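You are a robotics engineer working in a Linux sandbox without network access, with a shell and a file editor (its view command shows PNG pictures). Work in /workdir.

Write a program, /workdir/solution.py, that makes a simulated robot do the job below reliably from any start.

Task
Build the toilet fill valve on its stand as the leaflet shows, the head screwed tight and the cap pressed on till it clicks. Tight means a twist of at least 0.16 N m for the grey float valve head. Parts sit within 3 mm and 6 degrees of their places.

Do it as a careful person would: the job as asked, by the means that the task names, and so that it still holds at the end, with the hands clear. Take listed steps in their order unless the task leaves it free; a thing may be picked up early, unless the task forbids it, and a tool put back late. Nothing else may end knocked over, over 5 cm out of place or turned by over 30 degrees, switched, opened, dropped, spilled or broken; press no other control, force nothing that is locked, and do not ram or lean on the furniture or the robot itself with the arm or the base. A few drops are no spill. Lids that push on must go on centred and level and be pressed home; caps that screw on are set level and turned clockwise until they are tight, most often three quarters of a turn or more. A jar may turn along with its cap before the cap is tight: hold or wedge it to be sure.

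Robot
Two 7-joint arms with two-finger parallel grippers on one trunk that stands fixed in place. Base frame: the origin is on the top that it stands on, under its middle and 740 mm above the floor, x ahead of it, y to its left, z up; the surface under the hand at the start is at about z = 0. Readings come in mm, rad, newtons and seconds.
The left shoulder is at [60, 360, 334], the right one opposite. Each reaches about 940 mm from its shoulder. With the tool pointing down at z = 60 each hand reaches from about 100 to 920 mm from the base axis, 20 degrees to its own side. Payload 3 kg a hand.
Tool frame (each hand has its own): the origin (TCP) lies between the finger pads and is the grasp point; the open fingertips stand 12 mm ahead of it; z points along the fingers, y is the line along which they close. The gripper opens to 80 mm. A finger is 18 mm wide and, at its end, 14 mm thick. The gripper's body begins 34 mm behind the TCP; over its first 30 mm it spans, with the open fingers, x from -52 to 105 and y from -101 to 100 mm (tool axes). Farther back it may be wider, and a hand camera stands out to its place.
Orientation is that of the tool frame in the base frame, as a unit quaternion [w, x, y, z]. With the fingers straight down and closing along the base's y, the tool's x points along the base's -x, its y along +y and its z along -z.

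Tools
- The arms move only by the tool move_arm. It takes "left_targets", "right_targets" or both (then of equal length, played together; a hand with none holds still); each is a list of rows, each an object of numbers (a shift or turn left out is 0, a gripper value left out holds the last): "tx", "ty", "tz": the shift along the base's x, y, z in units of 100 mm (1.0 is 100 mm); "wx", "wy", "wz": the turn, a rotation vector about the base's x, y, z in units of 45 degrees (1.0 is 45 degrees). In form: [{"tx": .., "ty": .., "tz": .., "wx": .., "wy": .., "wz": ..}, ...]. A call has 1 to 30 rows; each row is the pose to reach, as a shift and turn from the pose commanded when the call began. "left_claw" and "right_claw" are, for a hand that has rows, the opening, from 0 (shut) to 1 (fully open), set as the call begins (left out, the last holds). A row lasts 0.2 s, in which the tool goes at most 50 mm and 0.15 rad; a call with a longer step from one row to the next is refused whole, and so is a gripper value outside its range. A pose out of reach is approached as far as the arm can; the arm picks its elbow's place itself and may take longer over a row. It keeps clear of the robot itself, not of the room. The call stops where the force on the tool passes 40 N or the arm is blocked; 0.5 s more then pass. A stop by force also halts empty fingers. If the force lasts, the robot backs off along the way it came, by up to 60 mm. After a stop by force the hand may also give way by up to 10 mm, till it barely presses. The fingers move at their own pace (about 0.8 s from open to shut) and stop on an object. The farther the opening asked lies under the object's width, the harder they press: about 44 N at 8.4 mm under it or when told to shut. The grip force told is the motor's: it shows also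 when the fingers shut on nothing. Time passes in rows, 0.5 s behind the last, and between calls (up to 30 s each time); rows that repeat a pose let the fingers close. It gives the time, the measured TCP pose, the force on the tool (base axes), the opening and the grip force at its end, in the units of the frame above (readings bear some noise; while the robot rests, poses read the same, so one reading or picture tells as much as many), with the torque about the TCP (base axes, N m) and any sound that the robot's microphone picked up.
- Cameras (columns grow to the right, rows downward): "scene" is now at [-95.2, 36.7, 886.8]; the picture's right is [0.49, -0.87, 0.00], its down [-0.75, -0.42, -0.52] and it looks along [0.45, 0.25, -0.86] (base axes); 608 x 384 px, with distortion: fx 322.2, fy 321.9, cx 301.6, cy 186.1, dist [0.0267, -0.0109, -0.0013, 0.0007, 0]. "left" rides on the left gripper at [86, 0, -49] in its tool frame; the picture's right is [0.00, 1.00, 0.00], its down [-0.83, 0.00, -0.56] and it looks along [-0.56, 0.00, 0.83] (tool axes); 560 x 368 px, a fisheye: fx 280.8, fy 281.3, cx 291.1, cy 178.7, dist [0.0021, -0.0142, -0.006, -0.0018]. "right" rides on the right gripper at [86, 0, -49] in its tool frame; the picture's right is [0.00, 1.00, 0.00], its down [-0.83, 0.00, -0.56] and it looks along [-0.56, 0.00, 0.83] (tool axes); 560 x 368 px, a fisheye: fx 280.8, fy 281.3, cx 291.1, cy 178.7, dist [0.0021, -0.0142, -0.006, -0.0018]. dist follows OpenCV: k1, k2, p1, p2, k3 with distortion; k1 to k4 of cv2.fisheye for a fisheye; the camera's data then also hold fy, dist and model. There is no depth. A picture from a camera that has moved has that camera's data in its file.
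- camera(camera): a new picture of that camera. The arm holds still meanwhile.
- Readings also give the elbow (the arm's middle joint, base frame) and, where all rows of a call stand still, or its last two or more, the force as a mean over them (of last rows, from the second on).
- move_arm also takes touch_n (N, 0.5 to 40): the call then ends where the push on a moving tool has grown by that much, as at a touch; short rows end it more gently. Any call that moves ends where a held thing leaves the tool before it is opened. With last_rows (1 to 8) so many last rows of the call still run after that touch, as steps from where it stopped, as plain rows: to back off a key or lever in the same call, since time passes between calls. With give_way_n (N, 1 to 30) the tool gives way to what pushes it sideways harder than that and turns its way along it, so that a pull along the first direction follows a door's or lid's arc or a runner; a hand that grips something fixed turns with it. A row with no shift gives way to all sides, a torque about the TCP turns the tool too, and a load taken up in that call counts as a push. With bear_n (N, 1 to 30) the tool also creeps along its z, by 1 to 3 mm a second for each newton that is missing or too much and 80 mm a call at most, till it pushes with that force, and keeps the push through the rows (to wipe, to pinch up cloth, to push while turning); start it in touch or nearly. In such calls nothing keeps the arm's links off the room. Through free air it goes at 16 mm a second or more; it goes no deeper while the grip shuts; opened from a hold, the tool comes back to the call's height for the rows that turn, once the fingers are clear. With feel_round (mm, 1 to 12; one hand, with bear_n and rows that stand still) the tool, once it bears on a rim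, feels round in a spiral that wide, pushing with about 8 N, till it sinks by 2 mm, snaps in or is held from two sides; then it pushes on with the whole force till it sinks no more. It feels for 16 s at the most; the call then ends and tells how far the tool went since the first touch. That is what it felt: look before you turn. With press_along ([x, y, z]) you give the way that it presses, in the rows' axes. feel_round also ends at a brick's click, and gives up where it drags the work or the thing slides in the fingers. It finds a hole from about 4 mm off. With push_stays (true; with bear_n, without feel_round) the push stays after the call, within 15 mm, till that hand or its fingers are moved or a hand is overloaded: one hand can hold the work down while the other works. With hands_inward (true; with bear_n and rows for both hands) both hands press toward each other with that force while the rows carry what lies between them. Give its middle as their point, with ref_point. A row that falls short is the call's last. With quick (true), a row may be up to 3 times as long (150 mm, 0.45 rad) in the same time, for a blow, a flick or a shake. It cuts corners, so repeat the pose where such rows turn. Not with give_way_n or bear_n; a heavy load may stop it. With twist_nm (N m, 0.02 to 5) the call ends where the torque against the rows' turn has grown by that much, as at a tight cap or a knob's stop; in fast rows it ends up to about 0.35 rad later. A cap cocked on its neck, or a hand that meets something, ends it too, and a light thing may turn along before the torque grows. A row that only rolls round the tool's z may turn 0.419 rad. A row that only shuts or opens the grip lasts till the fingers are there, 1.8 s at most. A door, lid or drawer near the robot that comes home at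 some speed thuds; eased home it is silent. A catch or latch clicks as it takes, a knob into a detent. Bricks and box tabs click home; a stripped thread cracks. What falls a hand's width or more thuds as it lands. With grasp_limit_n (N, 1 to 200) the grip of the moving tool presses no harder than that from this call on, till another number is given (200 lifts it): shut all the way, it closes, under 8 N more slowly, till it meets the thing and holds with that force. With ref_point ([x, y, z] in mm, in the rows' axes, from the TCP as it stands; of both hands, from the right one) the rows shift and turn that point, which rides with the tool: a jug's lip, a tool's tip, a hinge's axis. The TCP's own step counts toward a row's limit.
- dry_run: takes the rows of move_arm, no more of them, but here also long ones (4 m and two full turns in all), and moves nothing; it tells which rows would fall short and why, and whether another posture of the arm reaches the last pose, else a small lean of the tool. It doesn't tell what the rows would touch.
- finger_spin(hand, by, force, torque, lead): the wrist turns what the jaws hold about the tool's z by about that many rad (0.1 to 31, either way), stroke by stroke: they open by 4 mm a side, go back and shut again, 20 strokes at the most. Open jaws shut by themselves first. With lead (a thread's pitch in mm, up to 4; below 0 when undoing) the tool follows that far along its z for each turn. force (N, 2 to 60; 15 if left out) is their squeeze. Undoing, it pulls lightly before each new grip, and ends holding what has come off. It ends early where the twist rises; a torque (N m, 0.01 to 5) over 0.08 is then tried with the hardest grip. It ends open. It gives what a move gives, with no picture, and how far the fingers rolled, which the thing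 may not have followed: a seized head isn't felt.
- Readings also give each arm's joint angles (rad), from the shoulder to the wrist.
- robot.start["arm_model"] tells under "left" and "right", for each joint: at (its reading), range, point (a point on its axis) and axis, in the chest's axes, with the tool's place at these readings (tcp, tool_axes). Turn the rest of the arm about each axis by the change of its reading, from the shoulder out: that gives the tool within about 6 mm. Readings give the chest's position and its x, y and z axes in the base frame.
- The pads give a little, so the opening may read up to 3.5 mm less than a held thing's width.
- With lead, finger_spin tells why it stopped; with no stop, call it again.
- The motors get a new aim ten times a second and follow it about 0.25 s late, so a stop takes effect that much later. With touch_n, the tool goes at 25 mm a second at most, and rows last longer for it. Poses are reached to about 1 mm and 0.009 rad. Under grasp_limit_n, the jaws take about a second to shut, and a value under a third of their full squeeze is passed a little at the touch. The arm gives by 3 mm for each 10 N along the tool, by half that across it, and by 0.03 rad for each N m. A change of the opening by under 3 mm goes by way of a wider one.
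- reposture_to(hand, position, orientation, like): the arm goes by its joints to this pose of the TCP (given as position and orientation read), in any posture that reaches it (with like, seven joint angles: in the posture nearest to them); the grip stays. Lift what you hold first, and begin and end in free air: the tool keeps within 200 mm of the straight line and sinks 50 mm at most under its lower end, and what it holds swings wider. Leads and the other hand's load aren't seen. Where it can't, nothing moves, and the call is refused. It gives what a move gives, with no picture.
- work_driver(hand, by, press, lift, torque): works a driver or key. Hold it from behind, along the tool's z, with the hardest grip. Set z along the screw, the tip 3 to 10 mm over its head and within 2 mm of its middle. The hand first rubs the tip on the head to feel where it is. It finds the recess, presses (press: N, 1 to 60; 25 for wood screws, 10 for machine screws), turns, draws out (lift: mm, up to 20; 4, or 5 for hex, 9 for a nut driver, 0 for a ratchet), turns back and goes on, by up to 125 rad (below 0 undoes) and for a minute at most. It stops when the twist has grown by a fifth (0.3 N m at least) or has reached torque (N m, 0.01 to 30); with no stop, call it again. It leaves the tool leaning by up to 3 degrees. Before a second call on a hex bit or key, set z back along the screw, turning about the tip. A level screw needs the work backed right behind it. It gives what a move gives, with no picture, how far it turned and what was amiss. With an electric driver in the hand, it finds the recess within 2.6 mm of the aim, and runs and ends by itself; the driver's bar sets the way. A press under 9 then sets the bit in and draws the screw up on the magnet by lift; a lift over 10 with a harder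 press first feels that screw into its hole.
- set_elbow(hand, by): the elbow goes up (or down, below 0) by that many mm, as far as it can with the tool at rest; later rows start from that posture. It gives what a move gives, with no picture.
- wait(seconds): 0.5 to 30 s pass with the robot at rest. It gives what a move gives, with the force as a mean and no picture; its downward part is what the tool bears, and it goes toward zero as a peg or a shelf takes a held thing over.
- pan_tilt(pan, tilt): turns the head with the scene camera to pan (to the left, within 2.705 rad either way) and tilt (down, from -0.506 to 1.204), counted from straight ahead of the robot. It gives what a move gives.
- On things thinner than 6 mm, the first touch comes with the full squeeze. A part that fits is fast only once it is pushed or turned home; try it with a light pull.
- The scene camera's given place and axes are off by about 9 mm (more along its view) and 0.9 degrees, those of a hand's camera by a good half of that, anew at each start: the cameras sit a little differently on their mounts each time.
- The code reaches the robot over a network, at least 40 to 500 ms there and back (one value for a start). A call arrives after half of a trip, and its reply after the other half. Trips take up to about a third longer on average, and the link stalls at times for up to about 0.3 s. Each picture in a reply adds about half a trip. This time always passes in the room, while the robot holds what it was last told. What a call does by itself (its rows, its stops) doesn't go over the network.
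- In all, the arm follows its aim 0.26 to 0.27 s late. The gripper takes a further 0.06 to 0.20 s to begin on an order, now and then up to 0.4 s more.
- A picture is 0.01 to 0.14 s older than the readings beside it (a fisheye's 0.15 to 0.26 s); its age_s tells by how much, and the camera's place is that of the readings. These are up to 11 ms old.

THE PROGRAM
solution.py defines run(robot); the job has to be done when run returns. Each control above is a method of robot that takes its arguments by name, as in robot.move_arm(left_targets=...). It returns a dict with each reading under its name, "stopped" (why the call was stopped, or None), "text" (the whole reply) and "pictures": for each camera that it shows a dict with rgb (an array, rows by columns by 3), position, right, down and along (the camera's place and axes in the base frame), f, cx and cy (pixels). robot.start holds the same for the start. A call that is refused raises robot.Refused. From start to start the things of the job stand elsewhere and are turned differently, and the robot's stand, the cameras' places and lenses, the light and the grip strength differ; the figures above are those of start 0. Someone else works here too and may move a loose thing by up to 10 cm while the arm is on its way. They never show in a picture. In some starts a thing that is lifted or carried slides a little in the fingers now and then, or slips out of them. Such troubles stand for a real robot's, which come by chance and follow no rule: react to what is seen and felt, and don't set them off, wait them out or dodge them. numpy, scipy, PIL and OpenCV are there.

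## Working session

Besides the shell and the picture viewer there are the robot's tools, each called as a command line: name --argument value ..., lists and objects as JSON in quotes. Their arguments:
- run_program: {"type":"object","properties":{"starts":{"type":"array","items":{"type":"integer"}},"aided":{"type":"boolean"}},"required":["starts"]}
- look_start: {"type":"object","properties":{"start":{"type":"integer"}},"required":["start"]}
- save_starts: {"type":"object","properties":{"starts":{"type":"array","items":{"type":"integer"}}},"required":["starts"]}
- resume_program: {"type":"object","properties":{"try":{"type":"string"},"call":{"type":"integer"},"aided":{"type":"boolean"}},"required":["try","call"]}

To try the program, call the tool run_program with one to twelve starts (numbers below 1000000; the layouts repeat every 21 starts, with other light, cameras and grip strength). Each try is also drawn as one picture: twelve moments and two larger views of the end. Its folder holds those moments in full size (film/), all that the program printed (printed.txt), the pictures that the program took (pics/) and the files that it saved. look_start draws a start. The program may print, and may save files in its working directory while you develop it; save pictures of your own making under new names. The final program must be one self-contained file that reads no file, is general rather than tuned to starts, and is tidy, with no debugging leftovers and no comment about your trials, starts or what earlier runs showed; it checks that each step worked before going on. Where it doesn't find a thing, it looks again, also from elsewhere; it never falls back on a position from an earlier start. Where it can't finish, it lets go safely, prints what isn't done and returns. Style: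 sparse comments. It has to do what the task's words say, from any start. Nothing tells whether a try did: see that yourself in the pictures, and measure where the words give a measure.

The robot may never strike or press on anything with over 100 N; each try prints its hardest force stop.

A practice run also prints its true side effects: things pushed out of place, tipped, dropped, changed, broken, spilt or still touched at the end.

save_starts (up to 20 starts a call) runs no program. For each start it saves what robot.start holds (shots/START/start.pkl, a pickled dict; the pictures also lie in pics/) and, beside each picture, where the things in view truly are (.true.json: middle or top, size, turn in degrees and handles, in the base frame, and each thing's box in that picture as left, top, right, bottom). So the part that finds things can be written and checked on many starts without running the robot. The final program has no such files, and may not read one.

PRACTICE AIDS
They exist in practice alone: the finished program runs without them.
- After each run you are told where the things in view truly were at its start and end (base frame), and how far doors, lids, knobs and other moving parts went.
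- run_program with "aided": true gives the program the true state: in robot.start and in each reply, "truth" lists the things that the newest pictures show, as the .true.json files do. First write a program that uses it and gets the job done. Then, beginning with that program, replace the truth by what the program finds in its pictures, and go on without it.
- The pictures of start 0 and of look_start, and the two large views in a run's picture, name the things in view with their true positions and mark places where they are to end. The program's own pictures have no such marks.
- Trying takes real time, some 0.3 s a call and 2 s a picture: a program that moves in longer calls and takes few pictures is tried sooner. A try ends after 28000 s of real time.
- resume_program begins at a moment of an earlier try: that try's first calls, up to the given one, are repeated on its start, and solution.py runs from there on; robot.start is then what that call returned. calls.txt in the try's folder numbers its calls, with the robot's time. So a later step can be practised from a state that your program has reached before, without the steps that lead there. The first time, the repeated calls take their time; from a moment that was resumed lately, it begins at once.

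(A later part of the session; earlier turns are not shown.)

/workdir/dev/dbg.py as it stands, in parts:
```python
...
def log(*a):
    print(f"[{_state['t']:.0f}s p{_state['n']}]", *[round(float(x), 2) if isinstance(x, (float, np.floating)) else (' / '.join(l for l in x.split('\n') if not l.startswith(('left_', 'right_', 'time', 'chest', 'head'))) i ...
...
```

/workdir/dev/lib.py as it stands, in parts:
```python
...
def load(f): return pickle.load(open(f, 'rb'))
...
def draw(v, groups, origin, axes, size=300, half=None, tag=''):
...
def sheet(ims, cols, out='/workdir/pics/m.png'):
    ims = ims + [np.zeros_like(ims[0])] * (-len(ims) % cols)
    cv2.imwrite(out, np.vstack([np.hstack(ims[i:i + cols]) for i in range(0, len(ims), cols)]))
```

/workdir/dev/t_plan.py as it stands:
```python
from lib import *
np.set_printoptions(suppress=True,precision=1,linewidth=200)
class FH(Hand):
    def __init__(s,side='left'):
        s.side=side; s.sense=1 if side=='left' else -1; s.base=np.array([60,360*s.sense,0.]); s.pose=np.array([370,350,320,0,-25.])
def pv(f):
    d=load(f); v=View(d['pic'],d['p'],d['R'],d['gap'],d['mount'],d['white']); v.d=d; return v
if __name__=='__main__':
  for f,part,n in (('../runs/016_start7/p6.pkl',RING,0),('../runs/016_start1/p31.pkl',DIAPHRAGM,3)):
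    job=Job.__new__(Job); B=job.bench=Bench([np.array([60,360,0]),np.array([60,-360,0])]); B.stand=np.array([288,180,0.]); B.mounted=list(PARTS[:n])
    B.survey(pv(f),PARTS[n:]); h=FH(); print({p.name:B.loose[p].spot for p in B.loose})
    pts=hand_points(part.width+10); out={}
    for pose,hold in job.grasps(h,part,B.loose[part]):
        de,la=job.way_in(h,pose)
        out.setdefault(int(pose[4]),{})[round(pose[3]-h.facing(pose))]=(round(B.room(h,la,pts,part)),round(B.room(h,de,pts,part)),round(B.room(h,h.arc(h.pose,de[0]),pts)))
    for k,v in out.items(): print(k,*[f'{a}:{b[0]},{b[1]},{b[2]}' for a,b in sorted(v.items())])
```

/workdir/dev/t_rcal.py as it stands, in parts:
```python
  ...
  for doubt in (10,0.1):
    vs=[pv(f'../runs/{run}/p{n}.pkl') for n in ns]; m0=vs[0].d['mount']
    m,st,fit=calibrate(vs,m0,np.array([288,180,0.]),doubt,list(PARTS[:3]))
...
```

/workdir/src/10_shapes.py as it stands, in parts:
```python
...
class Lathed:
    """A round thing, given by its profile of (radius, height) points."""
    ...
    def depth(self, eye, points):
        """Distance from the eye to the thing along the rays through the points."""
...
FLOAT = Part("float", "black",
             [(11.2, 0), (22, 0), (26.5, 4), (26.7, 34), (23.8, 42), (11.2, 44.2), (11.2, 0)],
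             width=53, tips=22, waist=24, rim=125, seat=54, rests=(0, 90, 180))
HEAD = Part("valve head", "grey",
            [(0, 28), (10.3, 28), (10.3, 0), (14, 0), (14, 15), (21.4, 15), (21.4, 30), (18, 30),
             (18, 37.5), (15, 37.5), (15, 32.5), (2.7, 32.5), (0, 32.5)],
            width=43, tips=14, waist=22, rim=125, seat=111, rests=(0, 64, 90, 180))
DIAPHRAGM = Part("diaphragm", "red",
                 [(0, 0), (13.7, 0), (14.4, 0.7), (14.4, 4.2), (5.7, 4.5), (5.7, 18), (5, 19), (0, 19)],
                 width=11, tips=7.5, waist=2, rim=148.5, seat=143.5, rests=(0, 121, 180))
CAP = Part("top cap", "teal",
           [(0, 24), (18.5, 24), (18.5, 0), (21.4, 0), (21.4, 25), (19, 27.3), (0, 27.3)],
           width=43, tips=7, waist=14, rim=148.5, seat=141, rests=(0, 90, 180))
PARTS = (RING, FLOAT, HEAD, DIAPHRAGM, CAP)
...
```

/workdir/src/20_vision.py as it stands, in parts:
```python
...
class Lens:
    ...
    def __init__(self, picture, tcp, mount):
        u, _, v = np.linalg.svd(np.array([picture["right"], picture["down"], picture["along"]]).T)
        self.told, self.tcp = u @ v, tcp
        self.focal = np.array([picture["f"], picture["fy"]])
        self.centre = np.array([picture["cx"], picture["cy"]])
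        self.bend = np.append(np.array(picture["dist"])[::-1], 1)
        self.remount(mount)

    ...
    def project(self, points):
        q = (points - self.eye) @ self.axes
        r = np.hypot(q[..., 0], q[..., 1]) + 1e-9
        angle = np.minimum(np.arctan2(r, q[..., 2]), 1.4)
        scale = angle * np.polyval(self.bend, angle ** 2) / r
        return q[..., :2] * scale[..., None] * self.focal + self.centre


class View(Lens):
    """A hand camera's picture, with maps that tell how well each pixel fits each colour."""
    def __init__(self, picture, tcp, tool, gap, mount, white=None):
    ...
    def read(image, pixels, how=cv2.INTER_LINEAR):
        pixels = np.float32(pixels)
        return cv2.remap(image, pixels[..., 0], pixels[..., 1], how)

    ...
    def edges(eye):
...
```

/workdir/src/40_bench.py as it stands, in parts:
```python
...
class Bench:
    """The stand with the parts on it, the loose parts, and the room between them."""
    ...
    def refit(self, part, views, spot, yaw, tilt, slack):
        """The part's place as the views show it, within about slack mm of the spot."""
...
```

```bash
cd /workdir && sed -i 's/\[(0, 28), (10.3, 28), (10.3, 0), (14, 0)/[(0, 17.5), (10.3, 17.5), (10.3, 0), (14, 0)/; s/rests=(0, 64, 90, 180)/rests=(0, 67, 90, 180)/; s/rests=(0, 121, 180)/rests=(0, 122, 180)/' src/10_shapes.py && cd dev && cat > t_cls.py <<'EOF'
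from t_plan import *
import json, time, os
def truth(v,part):
    t=[x for x in v.d['truth'] if part.name in x['name'] and (part is not FLOAT or 'black' in x['name'])]
    return t[0] if t else None
def samples(runs):
    for run in runs:
        if not os.path.exists(run+'/samples.json'): continue
        J=json.load(open(run+'/samples.json'))
        for name,far,near in J['samples']:
            part=[p for p in PARTS if p.name==name][0]
            far=[pv(f'{run}/p{n}.pkl') for n in far]; near=[pv(f'{run}/p{n}.pkl') for n in near]
            ts=[truth(v,part) for v in far+near]; t=[t for t in ts if t][-1]
            if t['centre'][2]<0: continue
            same=lambda v: truth(v,part) and np.linalg.norm(np.subtract(truth(v,part)['centre'],t['centre']))<2
            B=Bench([np.array([60,360,0])]); B.stand=np.array(J['stand'])
            yield run[-2:].strip('t'),part,t,B,[v for v in far if same(v)],[v for v in near if same(v)]
def hyp(B,part,views,spot,slacks=(7,3)):
    res={}
    for tilt in part.rests:
        q=max((B.refit(part,views,spot,yaw,tilt,slacks[0]) for yaw in (range(0,360,30) if tilt%180 else (0,))),key=lambda q:q.fit)
        for s in slacks[1:]: q=B.refit(part,views,q.spot,q.yaw,tilt,s)
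        res[tilt]=q
    return res
def verdict(res,t):
    k=min(res,key=lambda k:abs(k-t['tilt'])); other=max((q for kk,q in res.items() if kk!=k),key=lambda q:q.fit)
    return res[k].fit,res[k].fit-other.fit,other.tilt
if __name__=='__main__':
    rng=np.random.default_rng(0); which=sys.argv[1].split(',')
    for run,part,t,B,far,near in samples(sorted(glob.glob('../runs/023_start*'))):
        if part.name.split()[-1] not in which: continue
        spot=np.array(t['centre'][:2])+rng.normal(0,2.5,2)
        f=lambda vs: '%.2f%+.2f'%verdict(hyp(B,part,vs,spot),t)[:2]
        print(run,part.name[-4:],t['tilt'],'far',*[f([v]) for v in far],'all',f(far) if far else '', 'near',*[f([v]) for v in near],flush=True)
EOF
(time python3 t_cls.py float,cap > /tmp/a.txt) 2>&1 | grep real & (python3 t_cls.py head,diaphragm > /tmp/b.txt); wait; cat /tmp/a.txt /tmp/b.txt | sort -k2,2 -k3,3n
```

```text
real	4m10.211s
0  cap 0 far 0.79+0.02 0.91+0.09 0.78+0.07 0.75+0.05 all 0.76+0.09 near 0.75+0.16 0.77+0.23 0.68+0.13
1  cap 0 far 0.68+0.00 0.84+0.05 0.72+0.02 0.74+0.03 all 0.61+0.06 near 0.85+0.29 0.67+0.07 0.67+0.16
11  cap 0 far 0.72+0.03 0.88+0.07 0.80+0.05 0.81+0.08 all 0.71+0.10 near 0.86+0.25 0.72+0.07 0.84+0.24
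12  cap 0 far 0.76+0.06 0.87+0.09 0.82+0.05 0.79+0.10 all 0.57+0.07 near 0.77+0.13 0.77+0.10 0.81+0.18
15  cap 0 far 0.76+0.01 0.90+0.09 0.78+0.04 0.79+0.06 all 0.67+0.06 near 0.89+0.36 0.70+0.04 0.88+0.32
16  cap 0 far 0.77+0.03 0.86+0.07 0.64+0.03 0.80+0.08 all 0.70+0.06 near 0.89+0.34 0.90+0.34 0.88+0.30
18  cap 0 far 0.81+0.05 0.85+0.05 0.69+0.07 0.80+0.10 all 0.71+0.04 near 0.63+0.10 0.65+0.06 0.68+0.14
19  cap 0 far 0.74+0.06 0.89+0.07 0.78+0.07 0.83+0.11 all 0.71+0.04 near 0.90+0.29 0.73+0.08 0.82+0.20
4  cap 0 far 0.73+0.03 0.90+0.09 0.78+0.07 0.78+0.06 all 0.78+0.10 near 0.90+0.29 0.75+0.07 0.87+0.32
8  cap 0 far 0.76+0.06 0.90+0.11 0.72+0.07 0.86+0.08 all 0.68+0.13 near 0.81+0.26 0.73+0.08 0.81+0.17
13  cap 180 far 0.55-0.06 0.65-0.05 0.58-0.00 0.59-0.06 all 0.57-0.02 near 0.62+0.19 0.60+0.16 0.62+0.19
0 head 0 far all  near 0.56+0.18 0.57+0.25 0.53+0.21
15 head 0 far 0.59+0.09 0.65+0.09 0.00+0.00 0.57+0.07 all 0.51+0.05 near 0.43+0.17 0.50+0.17 0.49+0.19
16 head 0 far 0.50+0.04 0.55+0.12 0.00+0.00 0.53+0.09 all 0.51+0.10 near 0.52+0.21 0.49+0.18 0.50+0.17
19 head 0 far 0.59+0.15 0.56+0.08 0.58+0.15 0.53+0.07 all 0.52+0.11 near 0.53+0.20 0.57+0.25 0.54+0.23
4 head 0 far 0.54+0.03 0.56+0.12 0.00+0.00 0.48+0.01 all 0.49+0.05 near 0.45+0.18 0.53+0.20 0.52+0.25
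11 head 67 far 0.51+0.07 0.51+0.11 0.63+0.17 0.51+0.14 all 0.47+0.12 near 0.45+0.18 0.45+0.17 0.65+0.25
12 head 67 far 0.65+0.22 0.59+0.11 0.55+0.13 0.61+0.20 all 0.55+0.14 near 0.48+0.19 0.47+0.15 0.60+0.22
6 head 67 far 0.71+0.26 0.75+0.16 0.71+0.20 0.67+0.21 all 0.62+0.20 near 0.50+0.18
1 head 154 far 0.45+0.08 0.35-0.13 0.51+0.04 0.38-0.01 all 0.34-0.04 near
13 head 180 far 0.66+0.11 0.55+0.12 0.00+0.00 0.69+0.18 all 0.61+0.18 near 0.40+0.10 0.46+0.15 0.42+0.12
18 head 180 far 0.60+0.12 0.63+0.09 0.00+0.00 0.62+0.13 all 0.53+0.10 near 0.39+0.14 0.36+0.06 0.46+0.11
1 loat 0 far 0.67+0.06 0.72+0.09 0.80+0.14 0.64+0.05 all 0.51+0.05 near 0.60+0.22 0.55+0.17 0.54+0.22
11 loat 0 far 0.76+0.11 0.66+0.06 0.00+0.00 0.74+0.13 all 0.61+0.04 near 0.50+0.19 0.47+0.12 0.53+0.21
13 loat 0 far 0.78+0.16 0.00+0.00 0.72+0.04 0.77+0.17 all 0.73+0.19 near 0.57+0.22 0.37-0.03 0.30-0.06
16 loat 0 far 0.82+0.15 0.65-0.03 0.00+0.00 0.79+0.17 all 0.63+0.10 near 0.29-0.12 0.50+0.19 0.60+0.22
18 loat 0 far 0.52+0.05 0.66+0.14 0.62+0.03 0.52+0.04 all 0.43+0.06 near 0.41+0.13 0.48+0.20 0.43+0.16
6 loat 0 far 0.63+0.03 0.77+0.11 0.85+0.15 0.62+0.07 all 0.63+0.09 near 0.59+0.25 0.46+0.10 0.59+0.24
8 loat 0 far 0.67+0.07 0.75+0.11 0.86+0.17 0.70+0.12 all 0.42+0.03 near 0.58+0.23 0.54+0.20 0.48+0.13
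0 loat 90 far 0.61+0.15 0.67+0.24 0.69+0.34 0.00+0.00 all 0.58+0.25 near 0.41+0.19 0.40+0.20 0.45+0.23
12 loat 90 far 0.51+0.12 0.71+0.28 0.00+0.00 0.65+0.21 all 0.42+0.06 near 0.42+0.25 0.40+0.19 0.46+0.28
19 loat 180 far 0.61+0.06 0.55-0.02 0.83+0.04 0.60+0.10 all 0.50+0.02 near 0.34+0.02 0.34+0.05 0.36+0.07
4 loat 180 far 0.64+0.05 0.54+0.01 0.00+0.00 0.63+0.10 all 0.56+0.05 near 0.33+0.04 0.34+0.06 0.44+0.19
0 ragm 0 far 0.86-0.04 0.84-0.04 0.84-0.02 0.83-0.07 all 0.82+0.30 near 0.77+0.25 0.82+0.45 0.87+0.52
1 ragm 0 far 0.83-0.11 0.79-0.10 0.82-0.07 0.83-0.11 all 0.60+0.04 near 0.77+0.35 0.71+0.14
11 ragm 0 far 0.85-0.03 0.85+0.13 0.80-0.12 0.85+0.02 all 0.79+0.25 near 0.81+0.42 0.73+0.17 0.75+0.40
12 ragm 0 far 0.87-0.05 0.81-0.07 0.89-0.03 0.84-0.05 all 0.60+0.17 near 0.69+0.34 0.71+0.19 0.75+0.20
13 ragm 0 far 0.78-0.14 0.86-0.04 0.85-0.03 0.84-0.06 all 0.81+0.27 near 0.73+0.36 0.72+0.30 0.74+0.38
15 ragm 0 far 0.85-0.02 0.89+0.23 0.79-0.14 0.87+0.03 all 0.66+0.15 near 0.78+0.51 0.70+0.17 0.73+0.42
16 ragm 0 far 0.81-0.09 0.87+0.04 0.86-0.04 0.84-0.00 all 0.79+0.27 near 0.78+0.33 0.78+0.45 0.73+0.35
18 ragm 0 far 0.82+0.03 0.80+0.02 0.76-0.02 0.82-0.00 all 0.74+0.27 near 0.75+0.47 0.74+0.47 0.79+0.53
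19 ragm 122 far 0.89+0.51 0.00+0.00 0.87+0.42 0.86+0.41 all 0.78+0.38 near 0.76+0.41 0.80+0.48 0.69+0.39
4 ragm 122 far 0.86+0.34 0.88+0.48 0.85+0.02 0.85+0.35 all 0.82+0.38 near 0.71+0.42 0.72+0.41 0.74+0.41
```

```bash
cd /workdir/dev && cat > t_cls2.py <<'EOF'
from t_cls import *
ims=[]
want=[('19',FLOAT),('4',FLOAT),('13',FLOAT),('16',FLOAT),('0',FLOAT),('13',CAP)]
for run,name in want:
    for r,part,t,B,far,near in samples([f'../runs/023_start{run}']):
        if part is not name: continue
        for v in near:
            res=hyp(B,part,[v],np.array(t['centre'][:2]),(3,3))
            q=res[t['tilt']]
            ims.append(draw(v,[tuple(x[::3] for x in part.edges((v.eye-q.foot)@q.axes))],q.foot,q.axes,250,tag=f'{run} {t["tilt"]} '+' '.join('%.2f'%x.fit for x in res.values())))
sheet(ims,6)
EOF
python3 t_cls2.py
```

```text
(no output)
```

View /workdir/pics/m.png

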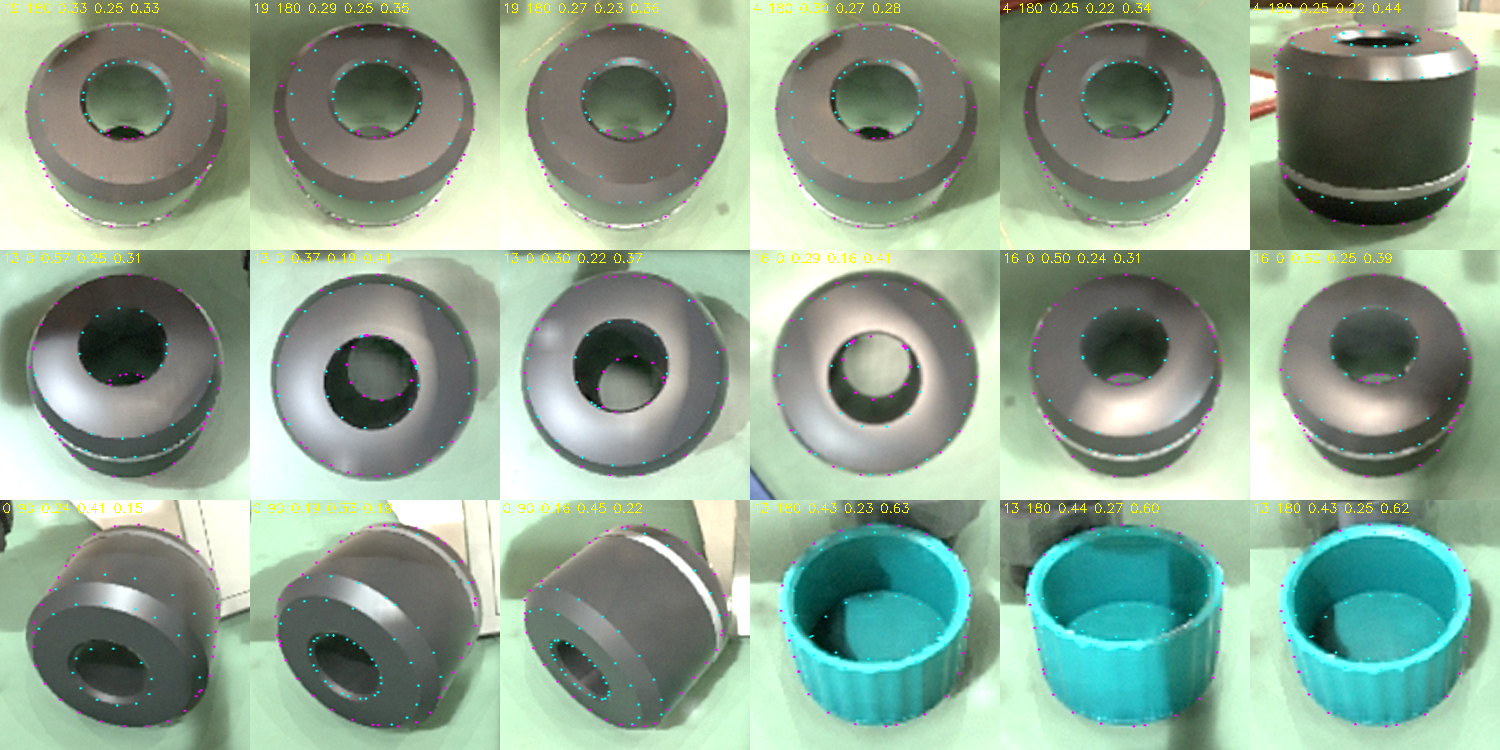

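```bash
cd /workdir/dev && cat > t_prof2.py <<'EOF'
from t_cls import *
data=[]
for r,part,t,B,far,near in samples(sorted(glob.glob('../runs/023_start*'))):
    if part is not FLOAT: continue
    for v in near:
        tilt=t['tilt']
        q=max((B.refit(part,[v],np.array(t['centre'][:2]),yaw,tilt,3) for yaw in (range(0,360,30) if tilt%180 else (0,))),key=lambda q:q.fit)
        q=B.refit(part,[v],q.spot,q.yaw,tilt,2)
        if np.linalg.norm(q.spot-t['centre'][:2])<2.5: data.append((v,q,B))
print(len(data))
# mean radial picture: unwrap along the profile, for side and for faces
def strip(points_fn,ss):
    acc=np.zeros(len(ss)); n=np.zeros(len(ss))+1e-9
    for v,q,B in data:
        eye=(v.eye-q.foot)@q.axes; a0=np.arctan2(eye[1],eye[0])
        for da in np.radians(np.arange(-40,41,5)):
            P=np.array([points_fn(s) for s in ss]); P3=np.c_[P[:,0]*np.cos(a0+da),P[:,0]*np.sin(a0+da),P[:,1]]
            vis=FLOAT.depth(eye,P3)>np.linalg.norm(P3-eye,axis=1)-1.5
            uv=v.project(q.foot+P3@q.axes.T)
            if np.linalg.norm(uv[0]-uv[-1])<0.9*(ss[-1]-ss[0]) or vis.mean()<0.7: continue
            g=np.log(v.read(v.rgb,uv[None],cv2.INTER_CUBIC)[0].mean(1).clip(0)+10)
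            acc+=np.abs(np.gradient(g))*vis; n+=vis
    return acc/n*100
ss=np.arange(0,44,0.5); r=strip(lambda s:(26.7,s),ss); print('side',*[f'{a}:{b:.0f}' for a,b in zip(ss,r)])
ss=np.arange(9,27,0.5); r=strip(lambda s:(s,0),ss); print('bottom',*[f'{a}:{b:.0f}' for a,b in zip(ss,r)])
r=strip(lambda s:(s,np.interp(s,[11.2,23.8,26.7],[44.2,42,34])),ss); print('top',*[f'{a}:{b:.0f}' for a,b in zip(ss,r)])
pickle.dump([(v.d,q.spot,q.yaw,q.tilt,B.stand) for v,q,B in data],open('/tmp/floats.pkl','wb'))
EOF
python3 t_prof2.py
```

```text
33
side 0.0:4 0.5:5 1.0:4 1.5:2 2.0:2 2.5:2 3.0:3 3.5:7 4.0:14 4.5:17 5.0:13 5.5:7 6.0:4 6.5:2 7.0:2 7.5:2 8.0:2 8.5:2 9.0:5 9.5:5 10.0:2 10.5:2 11.0:2 11.5:2 12.0:5 12.5:4 13.0:2 13.5:1 14.0:1 14.5:1 15.0:1 15.5:1 16.0:1 16.5:1 17.0:1 17.5:1 18.0:1 18.5:1 19.0:1 19.5:1 20.0:1 20.5:1 21.0:1 21.5:1 22.0:1 22.5:1 23.0:1 23.5:1 24.0:1 24.5:1 25.0:1 25.5:1 26.0:1 26.5:1 27.0:1 27.5:1 28.0:2 28.5:3 29.0:9 29.5:18 30.0:23 30.5:17 31.0:8 31.5:4 32.0:4 32.5:7 33.0:21 33.5:29 34.0:16 34.5:5 35.0:3 35.5:2 36.0:1 36.5:1 37.0:2 37.5:3 38.0:4 38.5:5 39.0:4 39.5:4 40.0:4 40.5:5 41.0:6 41.5:6 42.0:3 42.5:2 43.0:2 43.5:2
bottom 9.0:7 9.5:6 10.0:6 10.5:10 11.0:17 11.5:20 12.0:18 12.5:10 13.0:4 13.5:2 14.0:2 14.5:1 15.0:1 15.5:1 16.0:1 16.5:1 17.0:1 17.5:1 18.0:1 18.5:1 19.0:1 19.5:1 20.0:1 20.5:1 21.0:1 21.5:2 22.0:6 22.5:11 23.0:8 23.5:4 24.0:2 24.5:2 25.0:1 25.5:1 26.0:1 26.5:2
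top 9.0:5 9.5:4 10.0:6 10.5:20 11.0:36 11.5:32 12.0:13 12.5:5 13.0:3 13.5:2 14.0:2 14.5:2 15.0:2 15.5:2 16.0:2 16.5:2 17.0:2 17.5:2 18.0:2 18.5:2 19.0:2 19.5:2 20.0:2 20.5:2 21.0:2 21.5:2 22.0:3 22.5:2 23.0:3 23.5:13 24.0:14 24.5:5 25.0:3 25.5:4 26.0:5 26.5:8
```

```bash
cd /workdir/dev && cat > t_prof3.py <<'EOF'
from t_cls import *
data=[]
for d,spot,yaw,tilt,stand in pickle.load(open('/tmp/floats.pkl','rb')):
    B=Bench([np.array([60,360,0])]); B.stand=stand
    data.append((View(d['pic'],d['p'],d['R'],d['gap'],d['mount'],d['white']),spot,yaw,tilt,B))
P={'old':FLOAT.profile,
 'band':[(11.6,0),(22.6,0),(26.5,4.4),(26.6,30),(26.7,33.5),(23.8,42),(11.2,44.2),(11.2,1),(11.6,0)][:7]+[(11.6,0)],
 'band2':[(11.6,0),(22.6,0),(26.5,4.4),(26.6,30),(26.7,33.5),(26.4,37.5),(23.8,42),(11.2,44.2),(11.6,0)],
 'band3':[(11.6,0),(22.6,0),(26.5,4.4),(26.5,30),(26.5,33.5),(24.2,41.5),(11.2,44),(11.6,0)]}
for k,p in P.items():
    Lathed.__init__(FLOAT,p); out={0:[],90:[],180:[]}
    for v,spot,yaw,tilt,B in data:
        f={t:B.refit(FLOAT,[v],B.refit(FLOAT,[v],spot,yaw+(180 if t==-90 else 0),abs(t),3).spot,yaw+(180 if t==-90 else 0),abs(t),2).fit for t in ((0,180) if tilt!=90 else (90,-90))}
        other=[x for t,x in f.items() if t!=tilt][0]
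        out[tilt].append((f[tilt],f[tilt]-other))
    print(k)
    for t,o in out.items(): print('  ',t,'fit %.2f'%np.mean(np.array(o)[:,0]),' '.join('%.2f'%x for x in sorted(np.array(o)[:,1])))
EOF
python3 t_prof3.py
```

```text
old
   0 fit 0.49 -0.12 -0.05 -0.03 0.09 0.13 0.15 0.16 0.16 0.17 0.18 0.19 0.19 0.20 0.21 0.22 0.22 0.23 0.23 0.24 0.25 0.26
   90 fit 0.42 -0.05 0.01 0.07 0.12 0.13 0.17
   180 fit 0.36 0.00 0.03 0.07 0.07 0.10 0.19
band
   0 fit 0.50 -0.16 -0.11 -0.05 -0.02 0.11 0.13 0.14 0.14 0.17 0.18 0.21 0.23 0.23 0.24 0.24 0.24 0.24 0.25 0.27 0.27 0.28
   90 fit 0.44 -0.01 0.02 0.02 0.08 0.16 0.22
   180 fit 0.43 0.09 0.10 0.11 0.12 0.14 0.31
band2
   0 fit 0.50 -0.10 -0.06 -0.02 0.01 0.11 0.12 0.12 0.13 0.13 0.13 0.14 0.16 0.16 0.16 0.16 0.16 0.16 0.17 0.22 0.22 0.24
   90 fit 0.43 -0.01 0.00 0.02 0.05 0.17 0.17
   180 fit 0.42 0.06 0.08 0.09 0.13 0.14 0.30
band3
   0 fit 0.45 -0.14 -0.14 -0.12 -0.06 0.06 0.06 0.07 0.08 0.12 0.13 0.15 0.17 0.18 0.18 0.18 0.19 0.19 0.20 0.21 0.22 0.22
   90 fit 0.40 -0.06 -0.01 0.05 0.07 0.09 0.17
   180 fit 0.42 0.08 0.09 0.10 0.14 0.14 0.33
```

```bash
cd /workdir && grep -h "inspect" runs/02[0-2]_start*/log.txt runs/01[6-9]_start*/log.txt | grep -E "288.0, 180.0" | python3 -c "
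import sys,re,collections,numpy as np
D=collections.defaultdict(list)
for l in sys.stdin:
    m=re.search(r'inspect ([a-z ]+) \[([^\]]+)\] (\S+) (\S+)',l)
    x=np.array(m[2].split(),float); D[m[1]].append([np.hypot(*x[:2]),abs(x[2]),np.hypot(*x[3:]),float(m[3]),float(m[4])])
for k,v in D.items():
    v=np.array(v); print(k,len(v),'max',v[:,:3].max(0).round(1),'mean',v[:,:3].mean(0).round(1),'min fit',v[:,3:].min(0))
"; grep -h "in hand" runs/02[0-3]_start*/log.txt | wc -l
```

```text
lock ring 10 max [0.9 1.6 1.2] mean [0.4 0.4 0.8] min fit [0.63 0.79]
float 4 max [0.4 0.6 0.5] mean [0.3 0.3 0.4] min fit [0.39 0.54]
valve head 9 max [1.3 2.6 1.9] mean [0.9 0.8 1.5] min fit [0.42 0.63]
diaphragm 6 max [1.1 0.8 4.4] mean [0.6 0.4 3.6] min fit [0.51 0.74]
top cap 5 max [0.5 0.9 0.9] mean [0.3 0.3 0.5] min fit [0.57 0.97]
173
```

```bash
cd /workdir && grep -il "crack" runs/*/printed.txt runs/*/log.txt 2>/dev/null | head; cat dev/x_seal.py | head -40; grep -h "twist \[" runs/02*/log.txt | awk '{print $NF}' | sort -n | tail -12 | tr '\n' ' '; ls runs | head -20 | tr '\n' ' '
```

```text
PITCHES = (-32,)
def run(robot):
    job = resumed(robot, [-1.95,4.82,-2.58,0.16,-0.29,-0.16], [287.92,179.95,-0.13], PARTS[:3])
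    a = job.left; S = job.bench.stem
    job.locate(DIAPHRAGM); hold = job.pick(a, DIAPHRAGM); job.carry(hold); job.in_hand(a, hold)
    yaw = a.pose[3]
    for ang in (0, 90, 180, 270):
      for e in (0, 0.6, 1.2, 2.0):
        if e == 0 and ang: continue
        off = heading(yaw + ang) * e
        a.go(hold.pose(S + off + UP * 152, yaw))
        a.attempt(line(a.pose, hold.pose(S + off + UP * 140, yaw), 1.5), touch_n=6)
        f = (hold.place(a)[0] - S) @ frame(yaw, 0)
        log(ang, e, f, a.force)
        if f[2] > 146 and e == 2.0:
            a.bear(10, 5, feel_round=3); log('   felt', (hold.place(a)[0] - S) @ frame(yaw, 0), a.force, a.text)
        a.go(np.r_[a.pose[:2], a.pose[2] + 8, a.pose[3:]])
      job.in_hand(a, hold)
    a.go(hold.pose(S + UP * 152, yaw))
    a.attempt(line(a.pose, hold.pose(S + UP * 140, yaw), 1.5), touch_n=6)
    job.let_go(DIAPHRAGM); job.bench.mounted.append(DIAPHRAGM); job.inspect(DIAPHRAGM)
0.29 0.29 0.29 0.29 0.36 0.48 0.48 0.51 0.56 0.57 0.62 0.9 002_start0 003_start0 004_start0 005_start0 006_start0 007_start0 008_start0 009_start0 010_start0 011_start0 012_start1 012_start11 012_start13 012_start15 012_start18 012_start2 012_start3 012_start30 012_start37 012_start4 
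```

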